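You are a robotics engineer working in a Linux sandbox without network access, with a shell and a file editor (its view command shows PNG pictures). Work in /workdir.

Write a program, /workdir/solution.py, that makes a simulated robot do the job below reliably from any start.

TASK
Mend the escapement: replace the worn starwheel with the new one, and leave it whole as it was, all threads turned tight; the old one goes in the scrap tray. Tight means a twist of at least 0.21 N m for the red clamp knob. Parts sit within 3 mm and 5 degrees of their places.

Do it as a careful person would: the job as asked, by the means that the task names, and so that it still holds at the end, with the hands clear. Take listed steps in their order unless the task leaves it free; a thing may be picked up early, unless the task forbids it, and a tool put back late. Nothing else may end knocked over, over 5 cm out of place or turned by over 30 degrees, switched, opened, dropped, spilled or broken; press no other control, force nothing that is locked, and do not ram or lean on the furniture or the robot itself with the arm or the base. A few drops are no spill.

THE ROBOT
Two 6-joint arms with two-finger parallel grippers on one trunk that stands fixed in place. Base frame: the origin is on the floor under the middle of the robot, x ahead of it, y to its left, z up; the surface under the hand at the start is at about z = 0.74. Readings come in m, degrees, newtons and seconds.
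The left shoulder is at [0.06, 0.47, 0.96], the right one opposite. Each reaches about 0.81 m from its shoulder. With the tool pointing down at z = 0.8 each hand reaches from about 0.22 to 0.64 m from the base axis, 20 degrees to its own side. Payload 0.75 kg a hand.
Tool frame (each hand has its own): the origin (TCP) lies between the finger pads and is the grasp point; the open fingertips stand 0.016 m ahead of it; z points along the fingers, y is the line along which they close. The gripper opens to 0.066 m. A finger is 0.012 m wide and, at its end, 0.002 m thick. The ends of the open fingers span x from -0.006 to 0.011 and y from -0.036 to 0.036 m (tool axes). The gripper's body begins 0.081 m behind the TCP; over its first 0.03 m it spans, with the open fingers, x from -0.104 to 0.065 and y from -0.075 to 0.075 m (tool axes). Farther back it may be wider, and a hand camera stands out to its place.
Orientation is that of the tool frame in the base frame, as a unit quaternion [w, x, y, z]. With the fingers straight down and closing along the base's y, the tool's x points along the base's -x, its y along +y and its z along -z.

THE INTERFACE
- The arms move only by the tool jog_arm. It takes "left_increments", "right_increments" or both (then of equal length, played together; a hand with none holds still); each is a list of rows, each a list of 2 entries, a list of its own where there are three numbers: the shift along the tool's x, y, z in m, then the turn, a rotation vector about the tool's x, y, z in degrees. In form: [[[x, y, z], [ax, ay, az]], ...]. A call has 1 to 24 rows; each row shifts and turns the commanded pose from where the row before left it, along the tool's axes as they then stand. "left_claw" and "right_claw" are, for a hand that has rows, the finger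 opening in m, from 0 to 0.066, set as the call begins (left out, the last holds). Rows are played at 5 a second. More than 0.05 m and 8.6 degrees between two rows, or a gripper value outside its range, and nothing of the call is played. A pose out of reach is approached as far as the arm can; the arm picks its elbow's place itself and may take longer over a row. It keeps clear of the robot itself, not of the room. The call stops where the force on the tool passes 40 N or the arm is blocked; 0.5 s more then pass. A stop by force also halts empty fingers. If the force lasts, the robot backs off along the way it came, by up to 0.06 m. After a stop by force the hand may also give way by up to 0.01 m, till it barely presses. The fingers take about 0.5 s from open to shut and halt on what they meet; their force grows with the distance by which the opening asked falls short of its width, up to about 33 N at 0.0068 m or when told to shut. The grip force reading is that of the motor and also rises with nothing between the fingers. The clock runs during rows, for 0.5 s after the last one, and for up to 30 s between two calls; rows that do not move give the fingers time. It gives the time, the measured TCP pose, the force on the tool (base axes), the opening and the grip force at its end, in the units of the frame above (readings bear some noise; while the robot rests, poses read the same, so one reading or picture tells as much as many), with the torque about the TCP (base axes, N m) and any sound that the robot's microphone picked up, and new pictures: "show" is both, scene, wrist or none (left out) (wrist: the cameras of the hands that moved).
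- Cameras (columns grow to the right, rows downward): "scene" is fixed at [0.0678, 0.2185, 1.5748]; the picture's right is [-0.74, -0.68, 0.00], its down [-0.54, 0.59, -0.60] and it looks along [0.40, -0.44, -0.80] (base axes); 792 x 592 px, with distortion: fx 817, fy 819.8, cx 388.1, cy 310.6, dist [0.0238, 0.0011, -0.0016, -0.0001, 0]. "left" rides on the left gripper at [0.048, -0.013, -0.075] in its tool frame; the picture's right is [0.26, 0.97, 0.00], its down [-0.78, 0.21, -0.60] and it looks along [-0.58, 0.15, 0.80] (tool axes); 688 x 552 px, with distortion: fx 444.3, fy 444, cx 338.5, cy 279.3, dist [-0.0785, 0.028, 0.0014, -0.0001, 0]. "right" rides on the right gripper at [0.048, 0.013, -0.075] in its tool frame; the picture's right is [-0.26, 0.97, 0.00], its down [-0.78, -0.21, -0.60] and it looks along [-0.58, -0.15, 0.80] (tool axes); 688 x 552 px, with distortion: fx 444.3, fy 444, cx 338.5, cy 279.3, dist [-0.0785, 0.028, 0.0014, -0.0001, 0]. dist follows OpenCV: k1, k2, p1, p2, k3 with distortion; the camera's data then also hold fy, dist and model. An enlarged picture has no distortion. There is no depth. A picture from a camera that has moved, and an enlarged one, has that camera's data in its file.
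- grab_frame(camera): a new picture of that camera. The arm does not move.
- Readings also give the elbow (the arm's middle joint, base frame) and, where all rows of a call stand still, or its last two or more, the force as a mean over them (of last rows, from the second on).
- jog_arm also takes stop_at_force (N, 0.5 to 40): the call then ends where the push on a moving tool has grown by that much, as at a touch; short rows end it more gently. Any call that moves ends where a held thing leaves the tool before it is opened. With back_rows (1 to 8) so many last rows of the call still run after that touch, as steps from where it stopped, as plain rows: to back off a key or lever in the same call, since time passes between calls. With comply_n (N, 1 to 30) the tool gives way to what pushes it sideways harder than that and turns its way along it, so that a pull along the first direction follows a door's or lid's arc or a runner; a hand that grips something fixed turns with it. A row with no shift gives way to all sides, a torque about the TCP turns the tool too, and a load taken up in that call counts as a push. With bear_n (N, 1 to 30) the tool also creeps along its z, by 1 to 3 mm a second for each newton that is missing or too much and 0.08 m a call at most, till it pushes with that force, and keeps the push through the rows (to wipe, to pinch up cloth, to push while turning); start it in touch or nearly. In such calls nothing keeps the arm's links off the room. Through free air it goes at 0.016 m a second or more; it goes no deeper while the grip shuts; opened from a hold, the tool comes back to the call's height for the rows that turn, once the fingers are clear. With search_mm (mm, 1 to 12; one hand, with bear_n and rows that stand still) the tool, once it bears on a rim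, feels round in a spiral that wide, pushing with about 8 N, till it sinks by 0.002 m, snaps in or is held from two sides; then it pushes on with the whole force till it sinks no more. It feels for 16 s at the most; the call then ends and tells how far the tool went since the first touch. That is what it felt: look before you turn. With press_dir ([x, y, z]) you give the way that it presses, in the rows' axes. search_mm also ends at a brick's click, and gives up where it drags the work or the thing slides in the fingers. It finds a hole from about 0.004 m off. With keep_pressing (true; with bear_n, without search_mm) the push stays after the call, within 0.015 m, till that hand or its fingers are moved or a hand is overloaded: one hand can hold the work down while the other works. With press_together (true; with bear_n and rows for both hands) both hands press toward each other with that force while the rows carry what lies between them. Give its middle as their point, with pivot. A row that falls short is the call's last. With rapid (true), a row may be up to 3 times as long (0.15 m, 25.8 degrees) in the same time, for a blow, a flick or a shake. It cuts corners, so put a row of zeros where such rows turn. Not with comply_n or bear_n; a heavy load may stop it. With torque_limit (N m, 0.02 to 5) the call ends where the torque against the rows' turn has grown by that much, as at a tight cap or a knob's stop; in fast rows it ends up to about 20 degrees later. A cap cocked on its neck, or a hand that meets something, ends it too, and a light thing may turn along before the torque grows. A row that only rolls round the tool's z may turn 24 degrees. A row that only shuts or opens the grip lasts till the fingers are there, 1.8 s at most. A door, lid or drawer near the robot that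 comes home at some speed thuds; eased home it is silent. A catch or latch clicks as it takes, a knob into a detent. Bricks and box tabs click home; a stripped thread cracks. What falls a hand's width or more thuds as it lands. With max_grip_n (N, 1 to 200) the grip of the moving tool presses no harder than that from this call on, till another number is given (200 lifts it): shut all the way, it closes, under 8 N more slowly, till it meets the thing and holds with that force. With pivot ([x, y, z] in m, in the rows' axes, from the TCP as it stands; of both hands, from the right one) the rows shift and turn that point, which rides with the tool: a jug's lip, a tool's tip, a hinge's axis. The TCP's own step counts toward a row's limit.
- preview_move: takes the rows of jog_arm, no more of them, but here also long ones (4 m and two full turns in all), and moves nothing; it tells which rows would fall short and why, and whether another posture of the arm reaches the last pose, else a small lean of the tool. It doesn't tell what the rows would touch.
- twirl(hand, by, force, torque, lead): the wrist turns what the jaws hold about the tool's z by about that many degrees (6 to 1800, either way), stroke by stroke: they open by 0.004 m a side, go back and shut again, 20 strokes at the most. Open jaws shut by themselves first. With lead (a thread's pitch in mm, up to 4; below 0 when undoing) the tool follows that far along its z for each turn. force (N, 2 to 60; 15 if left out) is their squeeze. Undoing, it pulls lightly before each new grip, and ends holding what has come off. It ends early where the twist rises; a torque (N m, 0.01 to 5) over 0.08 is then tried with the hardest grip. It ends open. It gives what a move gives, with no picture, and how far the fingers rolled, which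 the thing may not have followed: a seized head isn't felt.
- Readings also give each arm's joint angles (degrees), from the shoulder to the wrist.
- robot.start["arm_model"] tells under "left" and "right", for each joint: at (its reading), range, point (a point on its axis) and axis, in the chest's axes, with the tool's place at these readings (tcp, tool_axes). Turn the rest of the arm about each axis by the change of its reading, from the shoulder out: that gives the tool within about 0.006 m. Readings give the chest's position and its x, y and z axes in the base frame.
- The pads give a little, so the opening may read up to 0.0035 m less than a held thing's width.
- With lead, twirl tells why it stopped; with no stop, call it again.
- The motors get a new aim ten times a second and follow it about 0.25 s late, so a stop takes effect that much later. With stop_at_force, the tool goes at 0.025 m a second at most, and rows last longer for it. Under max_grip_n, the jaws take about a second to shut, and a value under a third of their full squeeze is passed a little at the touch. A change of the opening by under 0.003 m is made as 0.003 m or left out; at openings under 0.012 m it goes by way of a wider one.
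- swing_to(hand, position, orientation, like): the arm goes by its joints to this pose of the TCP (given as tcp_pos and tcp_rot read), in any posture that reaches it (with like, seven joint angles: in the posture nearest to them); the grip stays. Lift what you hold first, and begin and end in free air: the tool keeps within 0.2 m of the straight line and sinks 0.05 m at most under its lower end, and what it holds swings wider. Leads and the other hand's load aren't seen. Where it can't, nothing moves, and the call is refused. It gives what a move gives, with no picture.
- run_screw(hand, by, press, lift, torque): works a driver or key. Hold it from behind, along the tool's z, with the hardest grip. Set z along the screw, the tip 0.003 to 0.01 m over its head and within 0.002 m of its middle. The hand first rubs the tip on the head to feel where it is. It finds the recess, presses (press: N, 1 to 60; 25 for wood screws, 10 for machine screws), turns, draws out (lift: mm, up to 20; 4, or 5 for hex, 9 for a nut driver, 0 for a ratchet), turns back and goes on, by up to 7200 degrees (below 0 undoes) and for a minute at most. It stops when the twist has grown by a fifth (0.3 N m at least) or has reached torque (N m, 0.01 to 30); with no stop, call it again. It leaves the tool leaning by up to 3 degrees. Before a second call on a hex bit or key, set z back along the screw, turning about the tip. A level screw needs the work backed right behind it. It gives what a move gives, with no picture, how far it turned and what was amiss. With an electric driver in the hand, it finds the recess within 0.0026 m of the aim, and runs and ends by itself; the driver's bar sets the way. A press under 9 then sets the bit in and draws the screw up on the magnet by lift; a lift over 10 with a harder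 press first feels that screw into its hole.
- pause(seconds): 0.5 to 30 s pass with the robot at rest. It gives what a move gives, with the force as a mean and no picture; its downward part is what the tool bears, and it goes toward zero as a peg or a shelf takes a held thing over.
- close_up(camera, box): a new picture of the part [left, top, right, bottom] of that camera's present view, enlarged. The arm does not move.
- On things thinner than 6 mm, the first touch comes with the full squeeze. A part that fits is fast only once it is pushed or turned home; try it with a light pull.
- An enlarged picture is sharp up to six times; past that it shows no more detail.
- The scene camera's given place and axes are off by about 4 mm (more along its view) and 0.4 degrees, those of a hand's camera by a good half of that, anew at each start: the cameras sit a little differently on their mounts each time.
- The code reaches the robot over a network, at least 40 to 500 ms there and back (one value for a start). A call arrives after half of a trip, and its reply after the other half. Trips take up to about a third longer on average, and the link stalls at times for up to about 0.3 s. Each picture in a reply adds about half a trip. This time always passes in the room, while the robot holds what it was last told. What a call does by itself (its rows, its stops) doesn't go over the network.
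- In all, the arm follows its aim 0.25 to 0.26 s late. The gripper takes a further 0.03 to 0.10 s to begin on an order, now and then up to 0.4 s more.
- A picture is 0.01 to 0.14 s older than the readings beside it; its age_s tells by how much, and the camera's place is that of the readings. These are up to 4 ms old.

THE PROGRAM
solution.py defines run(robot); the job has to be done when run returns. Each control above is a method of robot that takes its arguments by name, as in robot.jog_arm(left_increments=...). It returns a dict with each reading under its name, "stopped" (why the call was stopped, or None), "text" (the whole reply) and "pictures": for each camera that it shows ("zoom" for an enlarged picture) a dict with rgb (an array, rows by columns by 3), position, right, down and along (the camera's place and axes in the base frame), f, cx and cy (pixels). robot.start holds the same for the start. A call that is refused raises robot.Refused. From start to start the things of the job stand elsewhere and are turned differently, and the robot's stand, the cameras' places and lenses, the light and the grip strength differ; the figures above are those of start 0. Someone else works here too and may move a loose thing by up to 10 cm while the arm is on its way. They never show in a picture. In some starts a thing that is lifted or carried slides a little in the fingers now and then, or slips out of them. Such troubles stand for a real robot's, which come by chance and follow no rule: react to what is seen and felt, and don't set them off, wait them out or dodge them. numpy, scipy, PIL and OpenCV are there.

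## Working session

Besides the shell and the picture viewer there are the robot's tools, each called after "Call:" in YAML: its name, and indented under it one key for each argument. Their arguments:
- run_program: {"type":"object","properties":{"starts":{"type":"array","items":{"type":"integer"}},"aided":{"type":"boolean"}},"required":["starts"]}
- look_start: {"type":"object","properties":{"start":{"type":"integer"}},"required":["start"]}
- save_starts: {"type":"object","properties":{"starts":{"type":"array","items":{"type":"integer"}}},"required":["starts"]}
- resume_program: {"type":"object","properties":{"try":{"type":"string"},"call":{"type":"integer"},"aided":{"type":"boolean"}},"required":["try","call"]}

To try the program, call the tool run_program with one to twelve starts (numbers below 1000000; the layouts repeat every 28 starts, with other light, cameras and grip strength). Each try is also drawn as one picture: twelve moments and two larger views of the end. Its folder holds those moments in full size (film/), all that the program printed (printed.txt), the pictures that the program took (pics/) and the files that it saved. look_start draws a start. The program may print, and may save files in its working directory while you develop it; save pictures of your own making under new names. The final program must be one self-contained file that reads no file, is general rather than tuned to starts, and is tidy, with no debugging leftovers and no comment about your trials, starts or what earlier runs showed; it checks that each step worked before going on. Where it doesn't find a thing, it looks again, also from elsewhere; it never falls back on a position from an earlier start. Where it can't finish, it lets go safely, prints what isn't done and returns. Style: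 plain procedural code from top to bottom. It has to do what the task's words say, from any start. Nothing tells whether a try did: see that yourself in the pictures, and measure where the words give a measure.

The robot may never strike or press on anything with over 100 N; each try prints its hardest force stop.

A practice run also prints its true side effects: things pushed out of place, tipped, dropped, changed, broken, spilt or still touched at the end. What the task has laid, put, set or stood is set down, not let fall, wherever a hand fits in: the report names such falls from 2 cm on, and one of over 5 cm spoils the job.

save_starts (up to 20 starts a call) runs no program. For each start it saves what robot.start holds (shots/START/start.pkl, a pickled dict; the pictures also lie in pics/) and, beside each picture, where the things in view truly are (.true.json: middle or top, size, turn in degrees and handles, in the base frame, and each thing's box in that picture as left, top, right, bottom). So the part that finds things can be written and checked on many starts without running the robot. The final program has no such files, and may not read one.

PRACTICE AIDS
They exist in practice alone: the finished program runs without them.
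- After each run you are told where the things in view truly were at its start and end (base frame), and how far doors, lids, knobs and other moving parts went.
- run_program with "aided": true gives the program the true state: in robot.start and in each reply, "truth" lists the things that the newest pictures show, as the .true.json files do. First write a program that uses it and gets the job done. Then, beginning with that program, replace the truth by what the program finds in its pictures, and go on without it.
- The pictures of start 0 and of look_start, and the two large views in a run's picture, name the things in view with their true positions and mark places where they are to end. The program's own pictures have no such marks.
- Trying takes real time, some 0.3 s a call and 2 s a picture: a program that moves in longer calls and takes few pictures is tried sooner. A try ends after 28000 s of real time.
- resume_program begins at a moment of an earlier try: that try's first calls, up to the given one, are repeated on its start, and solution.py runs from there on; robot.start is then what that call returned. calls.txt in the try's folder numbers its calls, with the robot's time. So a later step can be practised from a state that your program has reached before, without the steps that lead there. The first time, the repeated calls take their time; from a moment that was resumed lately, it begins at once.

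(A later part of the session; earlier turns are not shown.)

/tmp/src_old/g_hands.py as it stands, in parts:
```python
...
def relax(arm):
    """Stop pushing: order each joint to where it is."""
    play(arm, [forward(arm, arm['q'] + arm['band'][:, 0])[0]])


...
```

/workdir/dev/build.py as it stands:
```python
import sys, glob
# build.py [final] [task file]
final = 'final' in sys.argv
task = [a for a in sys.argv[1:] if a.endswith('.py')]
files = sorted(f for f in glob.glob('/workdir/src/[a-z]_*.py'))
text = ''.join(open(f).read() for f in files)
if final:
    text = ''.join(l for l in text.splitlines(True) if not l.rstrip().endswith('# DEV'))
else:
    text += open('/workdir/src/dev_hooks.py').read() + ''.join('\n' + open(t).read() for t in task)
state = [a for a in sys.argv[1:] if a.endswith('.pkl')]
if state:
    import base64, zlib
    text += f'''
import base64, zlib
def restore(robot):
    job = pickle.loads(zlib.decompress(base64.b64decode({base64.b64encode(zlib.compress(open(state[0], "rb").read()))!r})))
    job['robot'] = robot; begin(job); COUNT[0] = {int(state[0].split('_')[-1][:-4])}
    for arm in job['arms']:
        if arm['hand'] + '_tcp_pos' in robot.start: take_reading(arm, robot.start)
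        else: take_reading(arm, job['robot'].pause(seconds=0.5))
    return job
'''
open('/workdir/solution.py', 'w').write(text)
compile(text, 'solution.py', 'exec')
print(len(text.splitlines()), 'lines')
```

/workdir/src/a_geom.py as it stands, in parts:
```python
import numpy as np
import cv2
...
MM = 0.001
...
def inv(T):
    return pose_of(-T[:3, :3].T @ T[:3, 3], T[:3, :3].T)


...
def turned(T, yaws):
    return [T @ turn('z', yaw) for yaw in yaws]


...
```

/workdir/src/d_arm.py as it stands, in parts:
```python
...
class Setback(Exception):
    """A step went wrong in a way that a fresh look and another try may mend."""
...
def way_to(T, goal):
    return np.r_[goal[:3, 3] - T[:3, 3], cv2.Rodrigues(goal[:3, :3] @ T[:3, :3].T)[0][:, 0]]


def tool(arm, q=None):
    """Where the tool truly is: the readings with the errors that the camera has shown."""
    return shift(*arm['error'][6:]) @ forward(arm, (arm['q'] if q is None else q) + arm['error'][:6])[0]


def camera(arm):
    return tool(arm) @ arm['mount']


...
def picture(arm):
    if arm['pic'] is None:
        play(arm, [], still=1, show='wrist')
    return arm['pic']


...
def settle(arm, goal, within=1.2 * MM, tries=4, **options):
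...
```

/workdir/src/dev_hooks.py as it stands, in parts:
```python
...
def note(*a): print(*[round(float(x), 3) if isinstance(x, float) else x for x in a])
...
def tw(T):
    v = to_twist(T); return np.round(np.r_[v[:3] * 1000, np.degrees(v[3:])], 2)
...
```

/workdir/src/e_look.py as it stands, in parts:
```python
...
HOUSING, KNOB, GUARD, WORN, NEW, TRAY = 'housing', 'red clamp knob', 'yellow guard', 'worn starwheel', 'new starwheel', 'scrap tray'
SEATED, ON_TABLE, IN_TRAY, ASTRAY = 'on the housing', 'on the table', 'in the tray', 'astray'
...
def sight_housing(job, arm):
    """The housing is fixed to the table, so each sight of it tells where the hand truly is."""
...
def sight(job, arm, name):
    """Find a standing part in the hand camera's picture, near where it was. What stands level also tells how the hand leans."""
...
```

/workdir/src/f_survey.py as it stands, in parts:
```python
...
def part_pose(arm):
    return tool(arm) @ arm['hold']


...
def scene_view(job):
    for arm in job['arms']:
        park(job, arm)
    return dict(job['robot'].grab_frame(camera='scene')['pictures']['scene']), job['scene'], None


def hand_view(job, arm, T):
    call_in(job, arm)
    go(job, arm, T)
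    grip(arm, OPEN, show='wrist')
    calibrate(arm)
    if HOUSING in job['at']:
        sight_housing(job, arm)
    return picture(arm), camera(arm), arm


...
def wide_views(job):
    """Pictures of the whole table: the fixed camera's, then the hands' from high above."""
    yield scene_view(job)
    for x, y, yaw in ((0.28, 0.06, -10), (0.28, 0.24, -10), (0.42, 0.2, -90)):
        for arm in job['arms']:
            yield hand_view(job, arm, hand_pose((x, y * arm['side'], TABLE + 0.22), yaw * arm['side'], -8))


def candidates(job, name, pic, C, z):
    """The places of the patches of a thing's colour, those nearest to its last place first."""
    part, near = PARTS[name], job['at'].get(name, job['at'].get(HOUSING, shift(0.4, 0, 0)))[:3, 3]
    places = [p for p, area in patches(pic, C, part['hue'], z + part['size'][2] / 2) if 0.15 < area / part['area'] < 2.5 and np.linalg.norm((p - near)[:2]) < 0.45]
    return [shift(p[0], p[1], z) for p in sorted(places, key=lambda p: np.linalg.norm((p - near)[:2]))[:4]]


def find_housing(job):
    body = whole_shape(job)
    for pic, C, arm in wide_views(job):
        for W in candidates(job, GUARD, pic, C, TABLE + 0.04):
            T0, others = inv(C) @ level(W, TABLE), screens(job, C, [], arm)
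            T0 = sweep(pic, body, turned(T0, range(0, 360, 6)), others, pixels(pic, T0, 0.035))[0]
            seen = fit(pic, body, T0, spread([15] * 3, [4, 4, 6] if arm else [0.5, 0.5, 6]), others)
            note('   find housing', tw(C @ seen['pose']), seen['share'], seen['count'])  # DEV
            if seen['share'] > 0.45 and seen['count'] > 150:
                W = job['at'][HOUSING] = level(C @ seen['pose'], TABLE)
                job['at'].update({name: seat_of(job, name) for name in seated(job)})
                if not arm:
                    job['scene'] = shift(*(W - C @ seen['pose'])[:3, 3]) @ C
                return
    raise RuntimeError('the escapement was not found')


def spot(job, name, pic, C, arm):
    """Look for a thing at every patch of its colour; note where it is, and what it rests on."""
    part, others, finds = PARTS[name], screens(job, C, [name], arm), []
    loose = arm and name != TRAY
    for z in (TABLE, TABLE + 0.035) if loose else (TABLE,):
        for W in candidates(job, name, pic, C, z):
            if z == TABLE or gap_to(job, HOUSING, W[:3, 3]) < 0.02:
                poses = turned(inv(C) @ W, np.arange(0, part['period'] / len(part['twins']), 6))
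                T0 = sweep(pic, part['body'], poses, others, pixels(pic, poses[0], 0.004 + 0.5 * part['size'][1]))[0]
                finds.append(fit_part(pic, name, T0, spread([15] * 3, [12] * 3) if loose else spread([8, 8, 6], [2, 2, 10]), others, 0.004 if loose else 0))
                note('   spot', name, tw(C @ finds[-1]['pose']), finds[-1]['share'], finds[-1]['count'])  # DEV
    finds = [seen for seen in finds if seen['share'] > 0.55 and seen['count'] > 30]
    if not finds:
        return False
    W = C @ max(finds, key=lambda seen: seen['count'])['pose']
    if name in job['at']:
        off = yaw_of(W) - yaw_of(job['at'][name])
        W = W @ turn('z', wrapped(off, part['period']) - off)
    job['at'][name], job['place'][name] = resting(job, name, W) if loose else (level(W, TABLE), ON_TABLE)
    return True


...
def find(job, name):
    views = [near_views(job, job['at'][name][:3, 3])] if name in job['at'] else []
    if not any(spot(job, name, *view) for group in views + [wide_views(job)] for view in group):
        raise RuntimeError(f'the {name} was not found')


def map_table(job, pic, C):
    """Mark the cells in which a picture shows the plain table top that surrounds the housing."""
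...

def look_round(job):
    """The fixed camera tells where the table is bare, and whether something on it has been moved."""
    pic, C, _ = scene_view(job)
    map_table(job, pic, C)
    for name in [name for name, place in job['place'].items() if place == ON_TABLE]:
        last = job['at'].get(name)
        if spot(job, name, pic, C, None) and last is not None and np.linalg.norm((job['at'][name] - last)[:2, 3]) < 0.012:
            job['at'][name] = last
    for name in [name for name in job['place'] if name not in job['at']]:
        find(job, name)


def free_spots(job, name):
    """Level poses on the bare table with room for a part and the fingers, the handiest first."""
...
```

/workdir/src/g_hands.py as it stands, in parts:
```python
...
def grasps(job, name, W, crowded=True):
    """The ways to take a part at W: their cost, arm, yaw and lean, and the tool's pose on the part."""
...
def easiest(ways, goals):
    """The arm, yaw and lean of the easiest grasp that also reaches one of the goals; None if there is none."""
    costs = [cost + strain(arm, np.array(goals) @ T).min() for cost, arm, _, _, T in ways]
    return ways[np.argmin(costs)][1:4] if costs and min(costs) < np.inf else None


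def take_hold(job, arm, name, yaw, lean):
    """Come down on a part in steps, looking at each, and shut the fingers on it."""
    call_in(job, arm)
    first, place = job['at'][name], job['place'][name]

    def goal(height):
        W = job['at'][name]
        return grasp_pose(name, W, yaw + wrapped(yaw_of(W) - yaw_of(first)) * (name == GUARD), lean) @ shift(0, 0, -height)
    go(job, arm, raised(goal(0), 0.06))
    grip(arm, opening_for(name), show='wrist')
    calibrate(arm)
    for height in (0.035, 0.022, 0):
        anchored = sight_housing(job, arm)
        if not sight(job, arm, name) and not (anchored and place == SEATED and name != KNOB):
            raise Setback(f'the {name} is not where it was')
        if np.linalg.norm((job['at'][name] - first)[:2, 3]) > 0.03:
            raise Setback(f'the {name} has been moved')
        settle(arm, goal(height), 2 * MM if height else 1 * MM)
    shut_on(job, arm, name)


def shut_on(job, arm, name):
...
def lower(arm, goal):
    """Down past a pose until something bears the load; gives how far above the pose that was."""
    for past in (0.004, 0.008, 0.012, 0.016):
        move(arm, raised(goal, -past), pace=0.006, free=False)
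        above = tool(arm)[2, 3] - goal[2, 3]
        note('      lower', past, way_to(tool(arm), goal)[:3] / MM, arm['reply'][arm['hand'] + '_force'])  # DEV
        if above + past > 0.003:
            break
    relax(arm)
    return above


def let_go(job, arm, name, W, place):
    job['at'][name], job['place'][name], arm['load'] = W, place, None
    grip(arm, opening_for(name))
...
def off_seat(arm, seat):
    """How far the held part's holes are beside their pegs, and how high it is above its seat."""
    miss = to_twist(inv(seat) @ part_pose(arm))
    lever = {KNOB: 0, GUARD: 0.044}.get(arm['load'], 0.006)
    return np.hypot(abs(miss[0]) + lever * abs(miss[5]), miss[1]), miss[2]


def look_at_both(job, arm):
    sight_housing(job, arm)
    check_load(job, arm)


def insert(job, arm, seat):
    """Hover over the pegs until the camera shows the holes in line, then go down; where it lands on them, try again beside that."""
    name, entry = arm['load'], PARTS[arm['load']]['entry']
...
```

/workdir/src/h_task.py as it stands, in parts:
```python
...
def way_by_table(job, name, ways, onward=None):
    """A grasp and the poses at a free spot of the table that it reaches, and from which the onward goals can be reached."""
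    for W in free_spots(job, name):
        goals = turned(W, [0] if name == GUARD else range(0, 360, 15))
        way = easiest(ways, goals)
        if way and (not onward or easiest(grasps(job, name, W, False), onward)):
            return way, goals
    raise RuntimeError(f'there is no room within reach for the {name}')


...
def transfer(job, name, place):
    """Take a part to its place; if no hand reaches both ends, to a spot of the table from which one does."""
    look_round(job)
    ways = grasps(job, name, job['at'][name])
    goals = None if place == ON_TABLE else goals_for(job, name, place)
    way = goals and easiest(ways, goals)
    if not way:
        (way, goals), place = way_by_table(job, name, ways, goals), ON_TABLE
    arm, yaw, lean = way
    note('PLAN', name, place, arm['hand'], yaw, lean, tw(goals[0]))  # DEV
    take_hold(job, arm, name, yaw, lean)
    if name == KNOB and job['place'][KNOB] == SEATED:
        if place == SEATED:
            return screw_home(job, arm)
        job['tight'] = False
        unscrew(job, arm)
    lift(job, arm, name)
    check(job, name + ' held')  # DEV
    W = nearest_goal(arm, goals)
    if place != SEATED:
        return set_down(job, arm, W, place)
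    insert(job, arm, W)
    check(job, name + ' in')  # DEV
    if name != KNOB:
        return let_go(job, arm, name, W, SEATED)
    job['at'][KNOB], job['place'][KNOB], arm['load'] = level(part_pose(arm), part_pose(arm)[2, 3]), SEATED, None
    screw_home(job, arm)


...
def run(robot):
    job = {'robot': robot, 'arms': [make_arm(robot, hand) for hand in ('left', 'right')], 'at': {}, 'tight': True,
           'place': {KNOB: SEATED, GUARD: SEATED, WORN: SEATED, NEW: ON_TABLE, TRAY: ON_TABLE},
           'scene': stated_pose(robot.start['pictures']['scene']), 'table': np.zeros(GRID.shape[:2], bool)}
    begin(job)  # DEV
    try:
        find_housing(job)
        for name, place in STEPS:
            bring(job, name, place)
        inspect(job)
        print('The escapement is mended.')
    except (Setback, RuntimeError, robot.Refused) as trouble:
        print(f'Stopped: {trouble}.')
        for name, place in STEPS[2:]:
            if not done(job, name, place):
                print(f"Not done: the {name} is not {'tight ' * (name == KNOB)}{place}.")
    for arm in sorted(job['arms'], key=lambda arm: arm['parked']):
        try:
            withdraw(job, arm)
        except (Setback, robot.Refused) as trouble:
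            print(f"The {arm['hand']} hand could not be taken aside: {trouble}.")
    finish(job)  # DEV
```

```bash
cd /workdir && cat > dev/ed.py <<'E'
def sub(path, old, new, count=1):
    path='/workdir/src/'+path
    s=open(path).read(); assert old in s, (path, old); open(path,'w').write(s.replace(old,new,count))
E
python - <<'E'
exec(open('/workdir/dev/ed.py').read())
sub('g_hands.py','''    for height in (0.035, 0.022, 0):
        anchored = sight_housing(job, arm)
        if not sight(job, arm, name) and not (anchored and place == SEATED and name != KNOB):
            raise Setback(f'the {name} is not where it was')
        if np.linalg.norm((job['at'][name] - first)[:2, 3]) > 0.03:
            raise Setback(f'the {name} has been moved')
        settle(arm, goal(height), 2 * MM if height else 1 * MM)
    shut_on(job, arm, name)
''','''    for height in (0.035, 0.022, 0, None):
        anchored = sight_housing(job, arm)
        if not sight(job, arm, name) and not (anchored and place == SEATED and name != KNOB):
            raise Setback(f'the {name} is not where it was')
        if np.linalg.norm((job['at'][name] - first)[:2, 3]) > 0.03:
            raise Setback(f'the {name} has been moved')
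        if height is not None:
            settle(arm, goal(height), 2 * MM if height else 1 * MM)
    note('   grasp miss', way_to(tool(arm), goal(0))[:3] / MM)  # DEV
    if np.linalg.norm((tool(arm) - goal(0))[:3, 3]) > 0.004:
        raise Setback(f'the fingers did not get round the {name}')
    shut_on(job, arm, name)
''')
sub('g_hands.py','''        relax(arm)
        look_at_both(job, arm)
        note('   stopped', tw(inv(seat) @ part_pose(arm)))  # DEV
        if off_seat(arm, seat)[1] < (entry - 0.0015 if name == KNOB else 0.002):
            return
''','''        look_at_both(job, arm)
        note('   stopped', tw(inv(seat) @ part_pose(arm)))  # DEV
        home = off_seat(arm, seat)[1] < (entry - 0.001 if name == KNOB else 0.0015)
        relax(arm)
        if home:
            return
''')
sub('f_survey.py','''    if HOUSING in job['at']:
        sight_housing(job, arm)
''','''    if HOUSING in job['at'] and sight_housing(job, arm):
        map_table(job, picture(arm), camera(arm))
''')
sub('f_survey.py',"seen['share'] > 0.55 and seen['count'] > 30]","seen['share'] > 0.6 and seen['count'] > 50]")
sub('f_survey.py','''    for pic, C, arm in wide_views(job):
        for W in candidates(job, GUARD''','''    for pic, C, arm in chain([job['first view']], wide_views(job)):
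        for W in candidates(job, GUARD''')
sub('f_survey.py','''    pic, C, _ = scene_view(job)
    map_table(job, pic, C)
    for name in [name for name, place in job['place'].items() if place == ON_TABLE]:
        last = job['at'].get(name)
        if spot(job, name, pic, C, None) and last is not None and np.linalg.norm((job['at'][name] - last)[:2, 3]) < 0.012:
            job['at'][name] = last
    for name in [name for name in job['place'] if name not in job['at']]:
        find(job, name)
''','''    map_table(job, pic, job['scene'])
    for name in [name for name, place in job['place'].items() if place == ON_TABLE]:
        last = job['at'].get(name)
        if spot(job, name, pic, job['scene'], None) and last is not None and not 0.015 < np.linalg.norm((job['at'][name] - last)[:2, 3]) < 0.2:
            job['at'][name] = last
''')
sub('f_survey.py','def look_round(job):','def look_round(job, pic):')
sub('f_survey.py','def find_housing(job):','def find_housing(job, first):')
sub('f_survey.py',"chain([job['first view']], wide_views(job))","chain([(first, job['scene'], None)], wide_views(job))")
sub('a_geom.py','import numpy as np','from itertools import chain\n\nimport numpy as np')
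sub('h_task.py','''    look_round(job)
''','''    look_round(job, scene_view(job)[0])
    for lost in [other for other in job['place'] if other not in job['at']]:
        find(job, lost)
''')
sub('h_task.py','''        find_housing(job)
''','''        first = dict(robot.start['pictures']['scene'])
        find_housing(job, first)
        look_round(job, first)
''')
sub('h_task.py','''    for W in free_spots(job, name):
        goals = turned(W, [0] if name == GUARD else range(0, 360, 15))
        way = easiest(ways, goals)
        if way and (not onward or easiest(grasps(job, name, W, False), onward)):
            return way, goals
''','''    empty = not any(arm['load'] for arm in job['arms'])
    for _ in chain([None], wide_views(job) if empty else []):
        for W in free_spots(job, name):
            goals = turned(W, [0] if name == GUARD else range(0, 360, 15))
            way = easiest(ways, goals)
            if way and (not onward or easiest(grasps(job, name, W, False), onward)):
                return way, goals
''')
E
python dev/build.py
```

```text
1331 lines
```

Call:
run_program:
  starts: [0,5,6,7,8,9,10,11,12,13,14,15]
  aided: true

```text
start 0: the program ran to its end; ended at 648 s after 335 calls; force stops 0; side effects: none; picture: runs/013_start0/film.png
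truly, at the start (base frame, m): new starwheel middle [0.46, 0.106, 0.755], turned -98.0 degrees; yellow guard middle [0.44, -0.03, 0.779], turned -90.0 degrees; red clamp knob middle [0.44, -0.074, 0.797], turned -90.0 degrees; worn starwheel middle [0.44, -0.03, 0.781], turned -90.0 degrees; scrap top [0.462, -0.225, 0.744], turned -118.0 degrees; scrap tray middle [0.462, -0.225, 0.754], turned -118.0 degrees; blue gripper unit middle [0.529, -0.515, 0.765], turned 98.0 degrees; black star knob middle [0.62, -0.515, 0.75], turned -90.0 degrees; leaflet middle [0.744, -0.121, 0.873], turned -76.0 degrees; blue gripper unit middle [0.531, -0.615, 0.765], turned -82.0 degrees; red clamp bar middle [0.62, -0.61, 0.746], turned -95.0 degrees
truly, at the end (base frame, m): new starwheel middle [0.44, -0.03, 0.781], turned -90.0 degrees; yellow guard middle [0.441, -0.03, 0.779], turned -90.0 degrees; red clamp knob middle [0.44, -0.074, 0.797], turned -72.0 degrees; worn starwheel middle [0.462, -0.225, 0.759], turned -103.0 degrees; scrap top [0.462, -0.225, 0.744], turned -118.0 degrees; scrap tray middle [0.462, -0.225, 0.754], turned -118.0 degrees; blue gripper unit middle [0.529, -0.515, 0.765], turned 98.0 degrees
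0.01  0.03 -0.    0.04] 0.96 95 
   see 571.5 red clamp knob [-0.01  0.06 -0.81 -0.01  0.   41.45] 0.87 102 
   knob height [0.45 0.19 1.36]
      miss [-0.03  0.3  -0.9 ] [ 0.09 -0.2   0.05]
   gripped t 575.4 tool [441.93 -79.04 810.66] J [46.1, 49.5, 0.0, 59.9, -0.1, 70.7, -160.3] F [-1.2, -0.7, 2.0] [0.06, 0.12, 0.07] gap 0.0271 32.2
   stroke t 588.7 tool [441.63 -78.35 809.66] J [46.2, 49.6, 0.0, 59.8, -0.2, 70.7, 159.5] F [0.1, 1.4, 6.9] [0.13, 0.11, 0.04] gap 0.0271 32.7
   see 595.0 housing [ 0.38  0.02  0.02  0.04 -0.05  0.02] 0.96 96 
   see 595.0 red clamp knob [-0.05  0.02 -1.03 -0.   -0.03 38.37] 0.85 99 
   knob height [0.42 0.24 0.32]
      miss [-1.53  0.42 -0.95] [ 0.01  0.11 -0.2 ]
      miss [-0.53 -0.68 -1.45] [-0.04  0.17  0.14]
      miss [0.78 0.63 1.15] [0.13 0.01 0.04]
      miss [ 0.17 -0.07 -0.35] [0.09 0.04 0.03]
   gripped t 604.6 tool [441.79 -78.83 809.07] J [46.2, 49.5, 0.0, 60.2, -0.3, 70.2, -159.9] F [-1.2, -1.7, 2.5] [-0.01, 0.02, -0.02] gap 0.0275 33.0
   !! 610.0 right stopped in row 20 (right hand): the torque grew by the amount asked; the commanded pose is now the measured one []
   stroke t 610.0 tool [441.1  -80.33 808.78] J [46.1, 49.6, 0.0, 60.0, -0.3, 70.9, -47.5] F [-1.8, -0.6, 2.4] [0.1, -0.27, -0.19] gap 0.0275 33.1
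      twist 44.198 0.2 0.028
      twist 42.398 0.14 0.028
      twist 40.398 0.22 0.028
      twist 38.398 0.22 0.028
      twist 36.498 0.28 0.028
      twist 34.698 0.29 0.028
      twist 32.998 0.31 0.028
      twist 30.998 0.29 0.027
      twist 28.698 0.28 0.027
      twist 25.997 0.22 0.027
      twist 24.797 0.26 0.027
      twist 22.897 0.27 0.027
      twist 21.197 0.36 0.027
      twist 19.198 0.35 0.027
      twist 17.598 0.42 0.027
   see 635.9 housing [-1.06 -1.1  -0.15 -0.19  0.15 -0.02] 0.94 271 
   see 635.9 red clamp knob [-0.33 -0.17  0.15  0.03 -0.03 17.34] 1.0 110 
   TIGHT 0.42 0.152
The red clamp knob was turned tight with 0.42 N m.
===== red clamp knob on the housing call 329 housing:441,-35,740,0 scrap:462,-231,740,62 worn:463,-230,744,-13 new:441,-35,766,90 yellow:441,-35,774,0 red:441,-79,785,18
   mount right [-2.88  1.16  2.57  0.14 -0.05 -0.15] 0.993 144
   see 641.0 housing [ 0.14  0.56 -0.26 -0.01 -0.04  0.06] 0.95 278 
   see 641.0 new starwheel [-0.18 -0.16  0.19  0.01 -0.01 -0.02] 0.97 71 
   see 641.0 yellow guard [ 0.59  0.23 -0.24 -0.14  0.04  0.14] 0.95 168 
   see 641.0 red clamp knob [ 0.01  0.21 -0.04 -0.04  0.01 71.85] 0.96 110 
The escapement is mended.

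start 5: the program ran to its end; ended at 55 s after 26 calls; force stops 0; side effects: none; picture: runs/013_start5/film.png
truly, at the start (base frame, m): new starwheel middle [0.385, 0.174, 0.755], turned 128.0 degrees; yellow guard middle [0.44, 0.02, 0.779], turned -90.0 degrees; red clamp knob middle [0.44, -0.024, 0.797], turned -90.0 degrees; worn starwheel middle [0.44, 0.02, 0.781], turned -90.0 degrees; scrap top [0.497, -0.174, 0.744], turned -82.0 degrees; scrap tray middle [0.497, -0.174, 0.754], turned -82.0 degrees
truly, at the end (base frame, m): new starwheel middle [0.385, 0.174, 0.755], turned 128.0 degrees; yellow guard middle [0.44, 0.02, 0.779], turned -90.0 degrees; red clamp knob middle [0.44, -0.024, 0.797], turned -90.0 degrees; worn starwheel middle [0.44, 0.02, 0.781], turned -90.0 degrees; scrap top [0.497, -0.174, 0.744], turned -82.0 degrees; blue gripper unit middle [0.529, -0.465, 0.765], turned 98.0 degrees; scrap tray middle [0.497, -0.174, 0.754], turned -82.0 degrees; blue gripper unit middle [0.531, -0.566, 0.765], turned -82.0 degrees
   find housing [445.66  24.56 737.13  -0.19  -0.51   0.29] 0.866 758
   spot new starwheel [385.18 180.36 743.52  -0.14   0.16  37.79] 0.719 153
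   spot scrap tray [ 501.96 -169.38  742.83   -0.18   -0.11   97.71] 0.95 114
   spot new starwheel [385.53 180.24 743.13  -0.2    0.2   37.61] 0.754 157
   spot scrap tray [ 501.94 -169.38  742.82   -0.28   -0.18   97.7 ] 0.942 113
   mount left [ 3.16 -1.56 -2.74  0.13 -0.08 -0.2 ] 0.662 92
   see 15.3 housing [ 6.44  1.53  6.81  1.93 -3.48 -1.33] 0.86 348 
   mount right [ 0.87  1.99  1.45 -0.12  0.11 -0.08] 0.993 142
   see 23.1 housing [-2.64 -0.39 -1.85 -1.03 -1.67  3.09] 0.95 279 
   mount left [ 4.07 -0.94 -5.48  0.09 -0.03  0.04] 0.971 133
   see 29.8 housing [ 2.49 -2.45 -2.8  -0.28  0.46  0.5 ] 0.95 88 
   mount right [ 0.88  1.98  1.44 -0.17  0.15 -0.11] 1.0 143
   see 35.5 housing [0. 0. 0. 0. 0. 0.] 0.0 0 BAD
   mount left [ 4.1  -0.92 -5.6   0.1  -0.04  0.06] 1.0 137
   see 41.9 housing [-0.26  1.07  0.19  0.21  0.37  0.16] 0.93 384 
   mount right [ 0.89  1.97  1.43 -0.19  0.16 -0.13] 0.993 142
   see 48.8 housing [-0.41  0.45  2.78  0.04  0.32 -0.25] 0.96 398 
Stopped: there is no room within reach for the red clamp knob.
Not done: the worn starwheel is not in the tray.
Not done: the new starwheel is not on the housing.

start 6: the program ran to its end; ended at 841 s after 366 calls; force stops 0; side effects: none; picture: runs/013_start6/film.png
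truly, at the start (base frame, m): new starwheel middle [0.279, 0.078, 0.755], turned -25.0 degrees; yellow guard middle [0.44, 0.02, 0.779], turned -90.0 degrees; red clamp knob middle [0.44, -0.024, 0.797], turned -90.0 degrees; worn starwheel middle [0.44, 0.02, 0.781], turned -90.0 degrees; scrap top [0.516, -0.191, 0.744], turned -79.0 degrees; scrap tray middle [0.516, -0.191, 0.754], turned -79.0 degrees; leaflet middle [0.734, -0.14, 0.873], turned -100.0 degrees; blue gripper unit middle [0.529, -0.465, 0.765], turned 98.0 degrees; black star knob middle [0.62, -0.465, 0.75], turned -90.0 degrees
truly, at the end (base frame, m): new starwheel middle [0.44, 0.02, 0.781], turned 0.0 degrees; yellow guard middle [0.44, 0.02, 0.78], turned -90.0 degrees; red clamp knob middle [0.329, 0.016, 0.752], turned -3.0 degrees; worn starwheel middle [0.519, -0.189, 0.759], turned -93.0 degrees; scrap top [0.516, -0.191, 0.744], turned -79.0 degrees; blue gripper unit middle [0.529, -0.465, 0.765], turned 98.0 degrees; scrap tray middle [0.516, -0.191, 0.754], turned -79.0 degrees; blue gripper unit middle [0.531, -0.565, 0.765], turned -82.0 degrees
03  0.33 21.87  0.1  -0.08 -0.11]
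      down 21.3 [ 0.09 -0.81 20.1  -0.01  0.11  0.05] [1.8, -1.5, -1.4]
      down 18.3 [-0.21  0.02 16.18  0.03  0.04 -0.12] [7.9, -11.3, -2.6]
      down 15.3 [-0.23 -0.42 15.99 -0.13  0.05 -0.32] [-4.8, 4.5, -0.5]
      down 12.3 [ 0.71 -0.75 13.88 -0.2  -0.03 -0.18] [1.9, -1.6, -0.4]
      down 9.3 [-0.34  0.53  6.4  -0.    0.12 -0.14] [-2.2, 2.8, -2.5]
      down 6.3 [-0.33  0.44  3.8   0.03  0.14  0.04] [4.4, -4.6, -1.3]
      down 3.3 [ 0.1  -0.51  4.29 -0.17  0.   -0.18] [0.7, 0.0, -0.8]
      down 0.3 [ 0.45 -0.5   0.68 -0.17 -0.13 -0.03] [2.9, -2.8, 0.2]
      down -2.7 [ 0.53 -0.61 -0.21 -0.17 -0.02  0.12] [1.0, -0.9, 4.7]
      down -5.7 [ 0.65 -0.62 -0.31 -0.24 -0.08  0.11] [2.4, -3.2, 9.4]
   see 651.3 housing [ 0.27 -0.1  -0.12  0.02 -0.06  0.04] 0.88 109 
   see 651.3 held yellow guard [-0.02  0.04  0.17  0.33  0.17 -0.  ] 0.98 135 
   stopped [ 0.4  -0.47 -0.03  0.06  0.13  0.07]
===== yellow guard in call 340 housing:444,18,740,-0 scrap:520,-194,740,101 red:331,11,740,15 worn:523,-191,744,-3 new:444,18,766,90
   see 656.0 housing [-0.22 -0.36 -0.17  0.04  0.06 -0.08] 0.94 187 
   see 656.0 yellow guard [ 0.35 -0.18  0.12  0.09  0.04  0.32] 1.0 153 
===== yellow guard on the housing call 342 housing:444,18,740,-0 scrap:520,-194,740,101 red:331,11,740,15 worn:523,-191,744,-3 new:444,18,766,90 yellow:444,18,774,-0
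   spot scrap tray [ 521.94 -195.76  739.71   -0.33   -0.18  101.41] 0.925 111
   spot red clamp knob [333.19   9.75 733.5    0.61  -0.16  18.11] 0.357 46
   spot red clamp knob [746.46 -41.64 736.79   0.08  -0.08  14.67] 0.466 62
   mount left [ 1.63  2.5   3.23 -0.03  0.08  0.03] 1.0 145
   see 700.1 housing [-0.43  0.81 -1.26  0.06 -0.09  0.01] 0.91 366 
   mount right [ 0.62 -0.56 -0.21  0.06 -0.15 -0.19] 1.0 142
   see 726.5 housing [-0.07  0.33  0.27  0.05 -0.35  0.13] 0.9 324 
   mount left [ 1.62  2.5   3.27 -0.03  0.09  0.03] 0.938 136
   see 748.7 housing [-0.12 -1.44  1.25 -0.1  -0.06 -0.07] 1.0 21 BAD
   mount right [ 0.64 -0.56 -0.24  0.05 -0.14 -0.18] 1.0 142
   see 770.4 housing [0. 0. 0. 0. 0. 0.] 0.0 0 BAD
   mount left [ 1.62  2.5   3.25 -0.02  0.09  0.03] 1.0 145
   see 790.9 housing [ 0.47 -1.23  0.96 -0.15  0.14  0.12] 0.94 400 
   mount right [ 0.64 -0.56 -0.24  0.05 -0.13 -0.18] 0.986 140
   see 813.7 housing [ 2.65  2.77  2.29  0.21  0.15 -0.06] 0.92 398 
Stopped: there is no room within reach for the red clamp knob.
Not done: the red clamp knob is not tight on the housing.

start 7: the program ran to its end; ended at 633 s after 344 calls; force stops 0; side effects: none; picture: runs/013_start7/film.png
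truly, at the start (base frame, m): new starwheel middle [0.277, 0.152, 0.755], turned -173.0 degrees; yellow guard middle [0.39, 0.02, 0.779], turned -90.0 degrees; red clamp knob middle [0.39, -0.024, 0.797], turned -90.0 degrees; worn starwheel middle [0.39, 0.02, 0.781], turned -90.0 degrees; scrap top [0.417, -0.195, 0.744], turned 155.0 degrees; scrap tray middle [0.417, -0.195, 0.754], turned 155.0 degrees; leaflet middle [0.629, -0.016, 0.873], turned -95.0 degrees
truly, at the end (base frame, m): new starwheel middle [0.39, 0.02, 0.781], turned -180.0 degrees; yellow guard middle [0.39, 0.02, 0.779], turned -90.0 degrees; red clamp knob middle [0.39, -0.024, 0.797], turned 140.0 degrees; worn starwheel middle [0.417, -0.195, 0.759], turned -114.0 degrees; scrap top [0.417, -0.195, 0.744], turned 155.0 degrees; scrap tray middle [0.417, -0.195, 0.754], turned 155.0 degrees; blue gripper unit middle [0.479, -0.465, 0.765], turned 98.0 degrees; blue gripper unit middle [0.481, -0.566, 0.765], turned -82.0 degrees; black star knob middle [0.57, -0.465, 0.75], turned -90.0 degrees
.4, 49.9, 0.0, 59.0, -1.6, 69.2, -160.2] F [0.4, -1.1, 6.5] [-0.05, 0.14, 0.03] gap 0.0268 32.9
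   stroke t 564.3 tool [390.08 -19.09 810.66] J [54.4, 50.0, 0.0, 59.1, -1.5, 69.1, 159.3] F [-0.2, 1.7, 5.0] [-0.2, 0.16, 0.01] gap 0.0268 33.3
   see 570.3 housing [ 0.54 -0.53 -0.76 -0.01  0.03 -0.12] 0.95 86 
   see 570.3 red clamp knob [-0.04 -0.21 -0.64  0.03 -0.03 40.65] 0.8 98 
   knob height [0.4  0.49 1.67]
      miss [ 0.18 -0.2  -0.03] [-0.12  0.1  -0.15]
   gripped t 573.9 tool [389.6  -18.99 810.01] J [54.4, 50.0, 0.0, 59.4, -1.5, 68.6, -159.8] F [-2.1, -4.2, 0.4] [0.3, -0.04, 0.02] gap 0.0272 32.5
   stroke t 577.4 tool [389.29 -18.81 809.11] J [54.4, 50.1, 0.0, 59.4, -1.5, 68.6, 158.9] F [-2.8, -4.9, 0.0] [0.1, -0.32, 0.03] gap 0.0272 33.2
   see 583.5 housing [-0.47 -0.07  0.7  -0.01 -0.02  0.25] 0.91 80 
   see 583.5 red clamp knob [ 0.16  0.13 -1.21 -0.05 -0.05 41.45] 0.81 95 
   knob height [0.49 0.31 0.46]
      miss [ 0.67  0.35 -1.56] [ 0.11  0.01 -0.11]
   gripped t 587.1 tool [389.22 -19.13 810.71] J [54.5, 49.8, 0.0, 59.5, -1.6, 68.8, -159.7] F [-0.2, 0.2, -2.1] [0.09, -0.04, -0.04] gap 0.0272 32.7
   !! 600.8 right stopped in row 24 (right hand): the torque grew by the amount asked; the commanded pose is now the measured one []
   stroke t 600.8 tool [389.92 -19.32 810.11] J [54.4, 49.7, 0.0, 59.7, -1.4, 68.5, 118.0] F [0.7, -0.1, -0.1] [0.01, -0.11, -0.16] gap 0.0272 33.1
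      twist -120.98 0.3 0.027
      twist -122.679 0.28 0.027
      twist -124.971 0.26 0.027
      twist -126.971 0.23 0.027
      twist -129.371 0.2 0.027
      twist -131.468 0.15 0.027
      twist -132.867 0.27 0.027
      twist -134.465 0.31 0.026
      twist -136.258 0.34 0.026
      twist -138.253 0.38 0.026
   see 618.3 housing [ 0.31  1.13  1.09  0.2   0.36 -0.85] 0.97 108 
   see 618.3 red clamp knob [-0.05  0.51 -0.05 -0.14 -0.03 13.21] 0.98 108 
   TIGHT 0.38 -0.051
The red clamp knob was turned tight with 0.38 N m.
===== red clamp knob on the housing call 338 housing:389,25,740,0 scrap:417,-191,740,156 worn:418,-190,744,-24 new:389,25,766,0 yellow:389,25,774,0 red:389,-19,785,14
   mount right [-1.88 -0.28 -2.08 -0.18 -0.22  0.06] 0.958 136
   see 626.2 housing [ 0.14 -1.47 -1.38 -0.36  0.01 -0.17] 0.78 219 
   see 626.2 new starwheel [-0.01  0.05  0.67 -0.02  0.    0.09] 0.95 71 
   see 626.2 yellow guard [ 0.54  0.74 -0.32 -0.21  0.06  0.1 ] 0.92 166 
   see 626.2 red clamp knob [-0.17 -0.22 -0.14 -0.01 -0.04  0.33] 0.96 115 
The escapement is mended.

start 8: the program ran to its end; ended at 609 s after 339 calls; force stops 0; side effects: none; picture: runs/013_start8/film.png
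truly, at the start (base frame, m): new starwheel middle [0.457, 0.286, 0.755], turned 156.0 degrees; yellow guard middle [0.49, 0.12, 0.779], turned -90.0 degrees; red clamp knob middle [0.49, 0.076, 0.797], turned -90.0 degrees; worn starwheel middle [0.49, 0.12, 0.781], turned -90.0 degrees; scrap top [0.556, -0.119, 0.744], turned -83.0 degrees; scrap tray middle [0.556, -0.119, 0.754], turned -83.0 degrees; blue gripper unit middle [0.579, -0.365, 0.765], turned 98.0 degrees
truly, at the end (base frame, m): new starwheel middle [0.49, 0.12, 0.781], turned -180.0 degrees; yellow guard middle [0.491, 0.12, 0.779], turned -90.0 degrees; red clamp knob middle [0.49, 0.076, 0.797], turned -175.0 degrees; worn starwheel middle [0.558, -0.119, 0.759], turned -113.0 degrees; scrap top [0.556, -0.119, 0.744], turned -83.0 degrees; blue gripper unit middle [0.581, -0.465, 0.765], turned -82.0 degrees
 [43.3, 59.9, 0.0, 39.4, -2.2, 81.0, 159.5] F [-0.3, -0.1, -0.2] [-0.13, -0.11, -0.02] gap 0.0274 33.0
   stroke t 547.1 tool [487.42  82.73 810.56] J [43.3, 59.6, 0.0, 40.2, -2.3, 80.2, -158.9] F [5.2, -5.1, -0.6] [0.33, 0.03, 0.03] gap 0.0274 33.3
   see 553.3 housing [-0.16 -0.38 -0.06 -0.03  0.01 -0.17] 0.95 180 
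   see 553.3 red clamp knob [ 0.03 -0.05 -0.62 -0.05 -0.05 41.46] 0.81 99 
   knob height [ 0.15 -0.59  1.77]
      miss [-0.2   0.97 -1.14] [ 0.15  0.18 -0.02]
      miss [-0.18 -0.94  1.96] [-0.03  0.   -0.15]
      miss [-0.39 -1.12 -0.63] [-0.12 -0.08 -0.08]
      miss [ 0.62 -0.13  1.16] [-0.07 -0.05 -0.14]
   gripped t 562.2 tool [487.09  82.96 809.  ] J [43.3, 60.0, 0.0, 39.8, -2.2, 80.5, 160.3] F [-2.9, 2.3, 0.2] [-0.2, 0.12, -0.04] gap 0.027 33.1
   stroke t 565.7 tool [487.78  83.37 807.88] J [43.3, 60.1, 0.0, 39.8, -2.4, 80.4, -159.2] F [6.1, -4.9, 7.2] [0.37, 0.06, 0.03] gap 0.027 33.3
   see 571.8 housing [-0.36  0.11  0.05  0.03  0.05 -0.05] 0.94 174 
   see 571.8 red clamp knob [-0.02  0.01 -0.95 -0.09 -0.   42.74] 0.82 96 
   knob height [ 0.16 -0.62  0.81]
      miss [ 0.17  0.13 -0.98] [ 0.02 -0.07 -0.07]
   gripped t 575.5 tool [487.73  82.88 810.28] J [43.3, 60.0, 0.0, 39.5, -2.2, 80.8, 159.8] F [1.7, 0.0, -0.3] [0.06, 0.08, -0.07] gap 0.027 33.1
   !! 585.6 left stopped in row 18 (left hand): the torque grew by the amount asked; the commanded pose is now the measured one []
   stroke t 585.6 tool [487.82  84.38 809.59] J [43.1, 59.8, 0.0, 40.2, -2.2, 80.4, -84.2] F [5.5, -4.7, 5.1] [0.19, 0.2, -0.19] gap 0.0266 32.9
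      twist -86.634 0.22 0.027
      twist -88.432 0.25 0.027
      twist -90.429 0.26 0.027
      twist -92.229 0.28 0.027
      twist -93.721 0.42 0.027
   see 596.3 housing [ 0.47  1.01 -0.02  0.1  -0.04 -0.02] 0.97 115 
   see 596.3 red clamp knob [  0.03   0.03   0.11   0.01   0.   -13.47] 0.98 110 
   TIGHT 0.42 0.42
The red clamp knob was turned tight with 0.42 N m.
===== red clamp knob on the housing call 333 housing:487,127,740,0 scrap:552,-113,740,97 worn:556,-111,744,-23 new:487,127,766,90 yellow:487,127,774,0 red:487,83,785,-13
   mount left [-2.07 -1.24 -1.34  0.18 -0.04  0.19] 1.0 143
   see 602.8 housing [-0.79 -0.21  0.44  0.18 -0.07 -0.26] 0.94 307 
   see 602.8 new starwheel [-0.05 -0.07  0.47  0.01 -0.   -0.08] 0.98 72 
   see 602.8 yellow guard [ 0.47 -0.47  0.07  0.05  0.12  0.15] 0.98 153 
   see 602.8 red clamp knob [-0.38  0.08 -0.44 -0.04 -0.03 72.28] 0.95 96 
The escapement is mended.

start 9: the program ran to its end; ended at 647 s after 348 calls; force stops 0; side effects: none; picture: runs/013_start9/film.png
truly, at the start (base frame, m): new starwheel middle [0.405, 0.264, 0.755], turned -126.0 degrees; yellow guard middle [0.39, 0.12, 0.779], turned -90.0 degrees; red clamp knob middle [0.39, 0.076, 0.797], turned -90.0 degrees; worn starwheel middle [0.39, 0.12, 0.781], turned -90.0 degrees; scrap top [0.511, -0.072, 0.744], turned -92.0 degrees; scrap tray middle [0.511, -0.072, 0.754], turned -92.0 degrees; leaflet middle [0.692, -0.011, 0.873], turned -86.0 degrees; blue gripper unit middle [0.479, -0.365, 0.765], turned 98.0 degrees; black star knob middle [0.57, -0.365, 0.75], turned -90.0 degrees
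truly, at the end (base frame, m): new starwheel middle [0.39, 0.12, 0.781], turned -179.0 degrees; yellow guard middle [0.39, 0.119, 0.779], turned -90.0 degrees; red clamp knob middle [0.39, 0.076, 0.797], turned -43.0 degrees; worn starwheel middle [0.512, -0.071, 0.759], turned -136.0 degrees; scrap top [0.511, -0.072, 0.744], turned -92.0 degrees; blue gripper unit middle [0.479, -0.365, 0.765], turned 98.0 degrees; blue gripper unit middle [0.481, -0.466, 0.765], turned -82.0 degrees; black star knob middle [0.57, -0.365, 0.75], turned -90.0 degrees; red clamp bar middle [0.57, -0.46, 0.746], turned -95.0 degrees
73.8, -1.1, 63.6, 160.1] F [-0.8, 1.1, 3.7] [-0.16, 0.15, -0.05] gap 0.0272 33.3
   stroke t 578.9 tool [397.76  78.3  809.98] J [50.6, 42.3, 0.0, 73.8, -1.3, 63.4, -159.2] F [0.6, -1.3, 0.4] [0.24, 0.01, 0.02] gap 0.0272 33.2
   see 585.2 housing [ 0.16  0.24 -0.02  0.02  0.01  0.02] 0.99 172 
   see 585.2 red clamp knob [-0.01  0.01 -0.9   0.04 -0.09 41.74] 0.82 104 
   knob height [ 0.14 -0.57  1.3 ]
      miss [-0.04 -0.03  0.07] [-0.02 -0.04 -0.16]
   gripped t 588.8 tool [396.37  78.27 809.73] J [50.6, 42.3, 0.0, 74.0, -1.2, 63.5, 160.3] F [1.9, -1.4, 0.9] [-0.09, 0.24, -0.01] gap 0.0266 33.4
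   stroke t 601.9 tool [396.66  78.49 809.02] J [50.6, 42.3, 0.0, 74.1, -1.4, 63.3, -159.3] F [2.1, -1.9, -0.1] [0.33, 0.01, -0.01] gap 0.0266 33.0
   see 607.9 housing [ 0.06 -0.39  0.08 -0.03 -0.02 -0.03] 1.0 172 
   see 607.9 red clamp knob [ 0.01 -0.03 -0.9  -0.02 -0.07 40.68] 0.84 98 
   knob height [ 0.17 -0.58  0.4 ]
      miss [-0.3  -0.19 -0.61] [-0.03  0.18 -0.27]
   gripped t 611.7 tool [396.45  78.32 809.41] J [50.7, 42.3, 0.0, 74.0, -1.3, 63.4, 160.3] F [-2.8, 2.3, 1.6] [-0.2, 0.08, 0.02] gap 0.0274 33.0
   !! 616.6 left stopped in row 17 (left hand): the torque grew by the amount asked; the commanded pose is now the measured one []
   stroke t 616.6 tool [395.02  78.71 809.11] J [50.8, 42.3, 0.0, 74.0, -1.4, 63.8, 65.0] F [-2.0, 1.9, 3.6] [-0.22, 0.01, -0.11] gap 0.0274 33.3
      twist 60.888 0.17 0.027
      twist 59.188 0.23 0.027
      twist 56.988 0.26 0.027
      twist 55.289 0.25 0.027
      twist 53.189 0.23 0.027
      twist 51.689 0.33 0.027
      twist 49.79 0.37 0.027
      twist 47.89 0.3 0.027
      twist 46.29 0.36 0.027
      twist 44.291 0.36 0.027
      twist 42.491 0.39 0.027
   see 635.5 housing [-0.37  0.46  0.05  0.12 -0.01 -0.19] 0.76 156 
   see 635.5 red clamp knob [ -0.34  -0.16   0.03   0.03  -0.02 -25.04] 0.98 108 
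   TIGHT 0.39 0.031
The red clamp knob was turned tight with 0.39 N m.
===== red clamp knob on the housing call 342 housing:396,123,740,0 scrap:518,-66,740,89 worn:521,-64,744,-46 new:396,123,766,0 yellow:396,123,774,0 red:396,79,785,-25
   mount left [ 1.02  0.37 -0.5   0.1  -0.15 -0.09] 0.993 141
   see 640.7 housing [ 1.14  0.18  0.88  0.04 -0.08 -0.05] 0.94 265 
   see 640.7 new starwheel [ 0.05 -0.16  0.46  0.03  0.02  0.19] 0.88 67 
   see 640.7 yellow guard [ 0.31 -0.53 -0.21  0.09  0.1   0.2 ] 0.97 159 
   see 640.7 red clamp knob [-0.09  0.4  -0.32 -0.03 -0.03  0.05] 0.9 99 
The escapement is mended.

start 10: the program ran to its end; ended at 745 s after 414 calls; force stops 0; side effects: none; picture: runs/013_start10/film.png
truly, at the start (base frame, m): new starwheel middle [0.397, 0.203, 0.755], turned 132.0 degrees; yellow guard middle [0.39, 0.02, 0.779], turned -90.0 degrees; red clamp knob middle [0.39, -0.024, 0.797], turned -90.0 degrees; worn starwheel middle [0.39, 0.02, 0.781], turned -90.0 degrees; scrap top [0.435, -0.208, 0.744], turned -63.0 degrees; scrap tray middle [0.435, -0.208, 0.754], turned -63.0 degrees; leaflet middle [0.691, 0.037, 0.873], turned -97.0 degrees
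truly, at the end (base frame, m): new starwheel middle [0.397, 0.203, 0.755], turned 132.0 degrees; yellow guard middle [0.278, -0.084, 0.746], turned -90.0 degrees; red clamp knob middle [0.28, 0.02, 0.752], turned -3.0 degrees; worn starwheel middle [0.427, -0.208, 0.759], turned -108.0 degrees; scrap top [0.435, -0.208, 0.744], turned -63.0 degrees; scrap tray middle [0.435, -0.208, 0.754], turned -63.0 degrees; blue gripper unit middle [0.479, -0.465, 0.765], turned 98.0 degrees; black star knob middle [0.57, -0.465, 0.75], turned -90.0 degrees
9  14.53] 0.957 187
PLAN worn starwheel in the tray right 68.754 15 [ 434.09 -208.16  744.      0.      0.    116.8 ]
   mount right [ 2.11 -3.16 -0.85 -0.01  0.03 -0.23] 0.969 123
   see 709.8 housing [ 0.43 -0.32 -0.47 -0.14 -0.66 -0.05] 0.97 123 
   see 709.8 worn starwheel [-0.52 -0.02  1.47  0.11  0.37 -0.02] 0.76 122 
      miss [-0.45  1.15  3.75] [-0.12 -0.09  0.4 ]
   see 712.8 housing [ 1.11  0.56 -0.16  0.1  -0.06 -0.04] 1.0 50 
   see 712.8 worn starwheel [-0.69 -0.01  1.01  0.06  0.14 -0.08] 0.83 158 
      miss [ 1.19  1.06 -0.65] [ 0.18 -0.37  0.13]
   see 715.7 housing [ 0.4  -0.1  -0.29 -0.   -0.01 -0.01] 1.0 39 
   see 715.7 worn starwheel [-0.49 -0.19  0.49 -0.01  0.08  0.05] 0.91 162 
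      miss [ 0.   -1.75 -0.23] [-0.37  0.02 -0.02]
      miss [0.68 1.1  1.05] [ 0.24 -0.04 -0.33]
      miss [-0.47 -1.13 -0.2 ] [0.   0.02 0.11]
      miss [ 0.29 -0.28  0.91] [-0.05  0.05 -0.25]
   see 723.7 housing [ 0.  0.  0.  0. -0.  0.] 0.0 0 BAD
   see 723.7 worn starwheel [-0.89 -1.23 -0.01  0.   -0.01  0.95] 0.89 145 
   grasp miss [-0.25 -1.7   0.7 ]
   gripped t 725.6 tool [283.41 104.43 766.11] J [68.5, 57.4, 0.0, 55.1, -0.6, 54.3, 0.9] F [3.9, 7.8, 0.3] [-0.13, 0.04, 0.02] gap 0.0207 33.2
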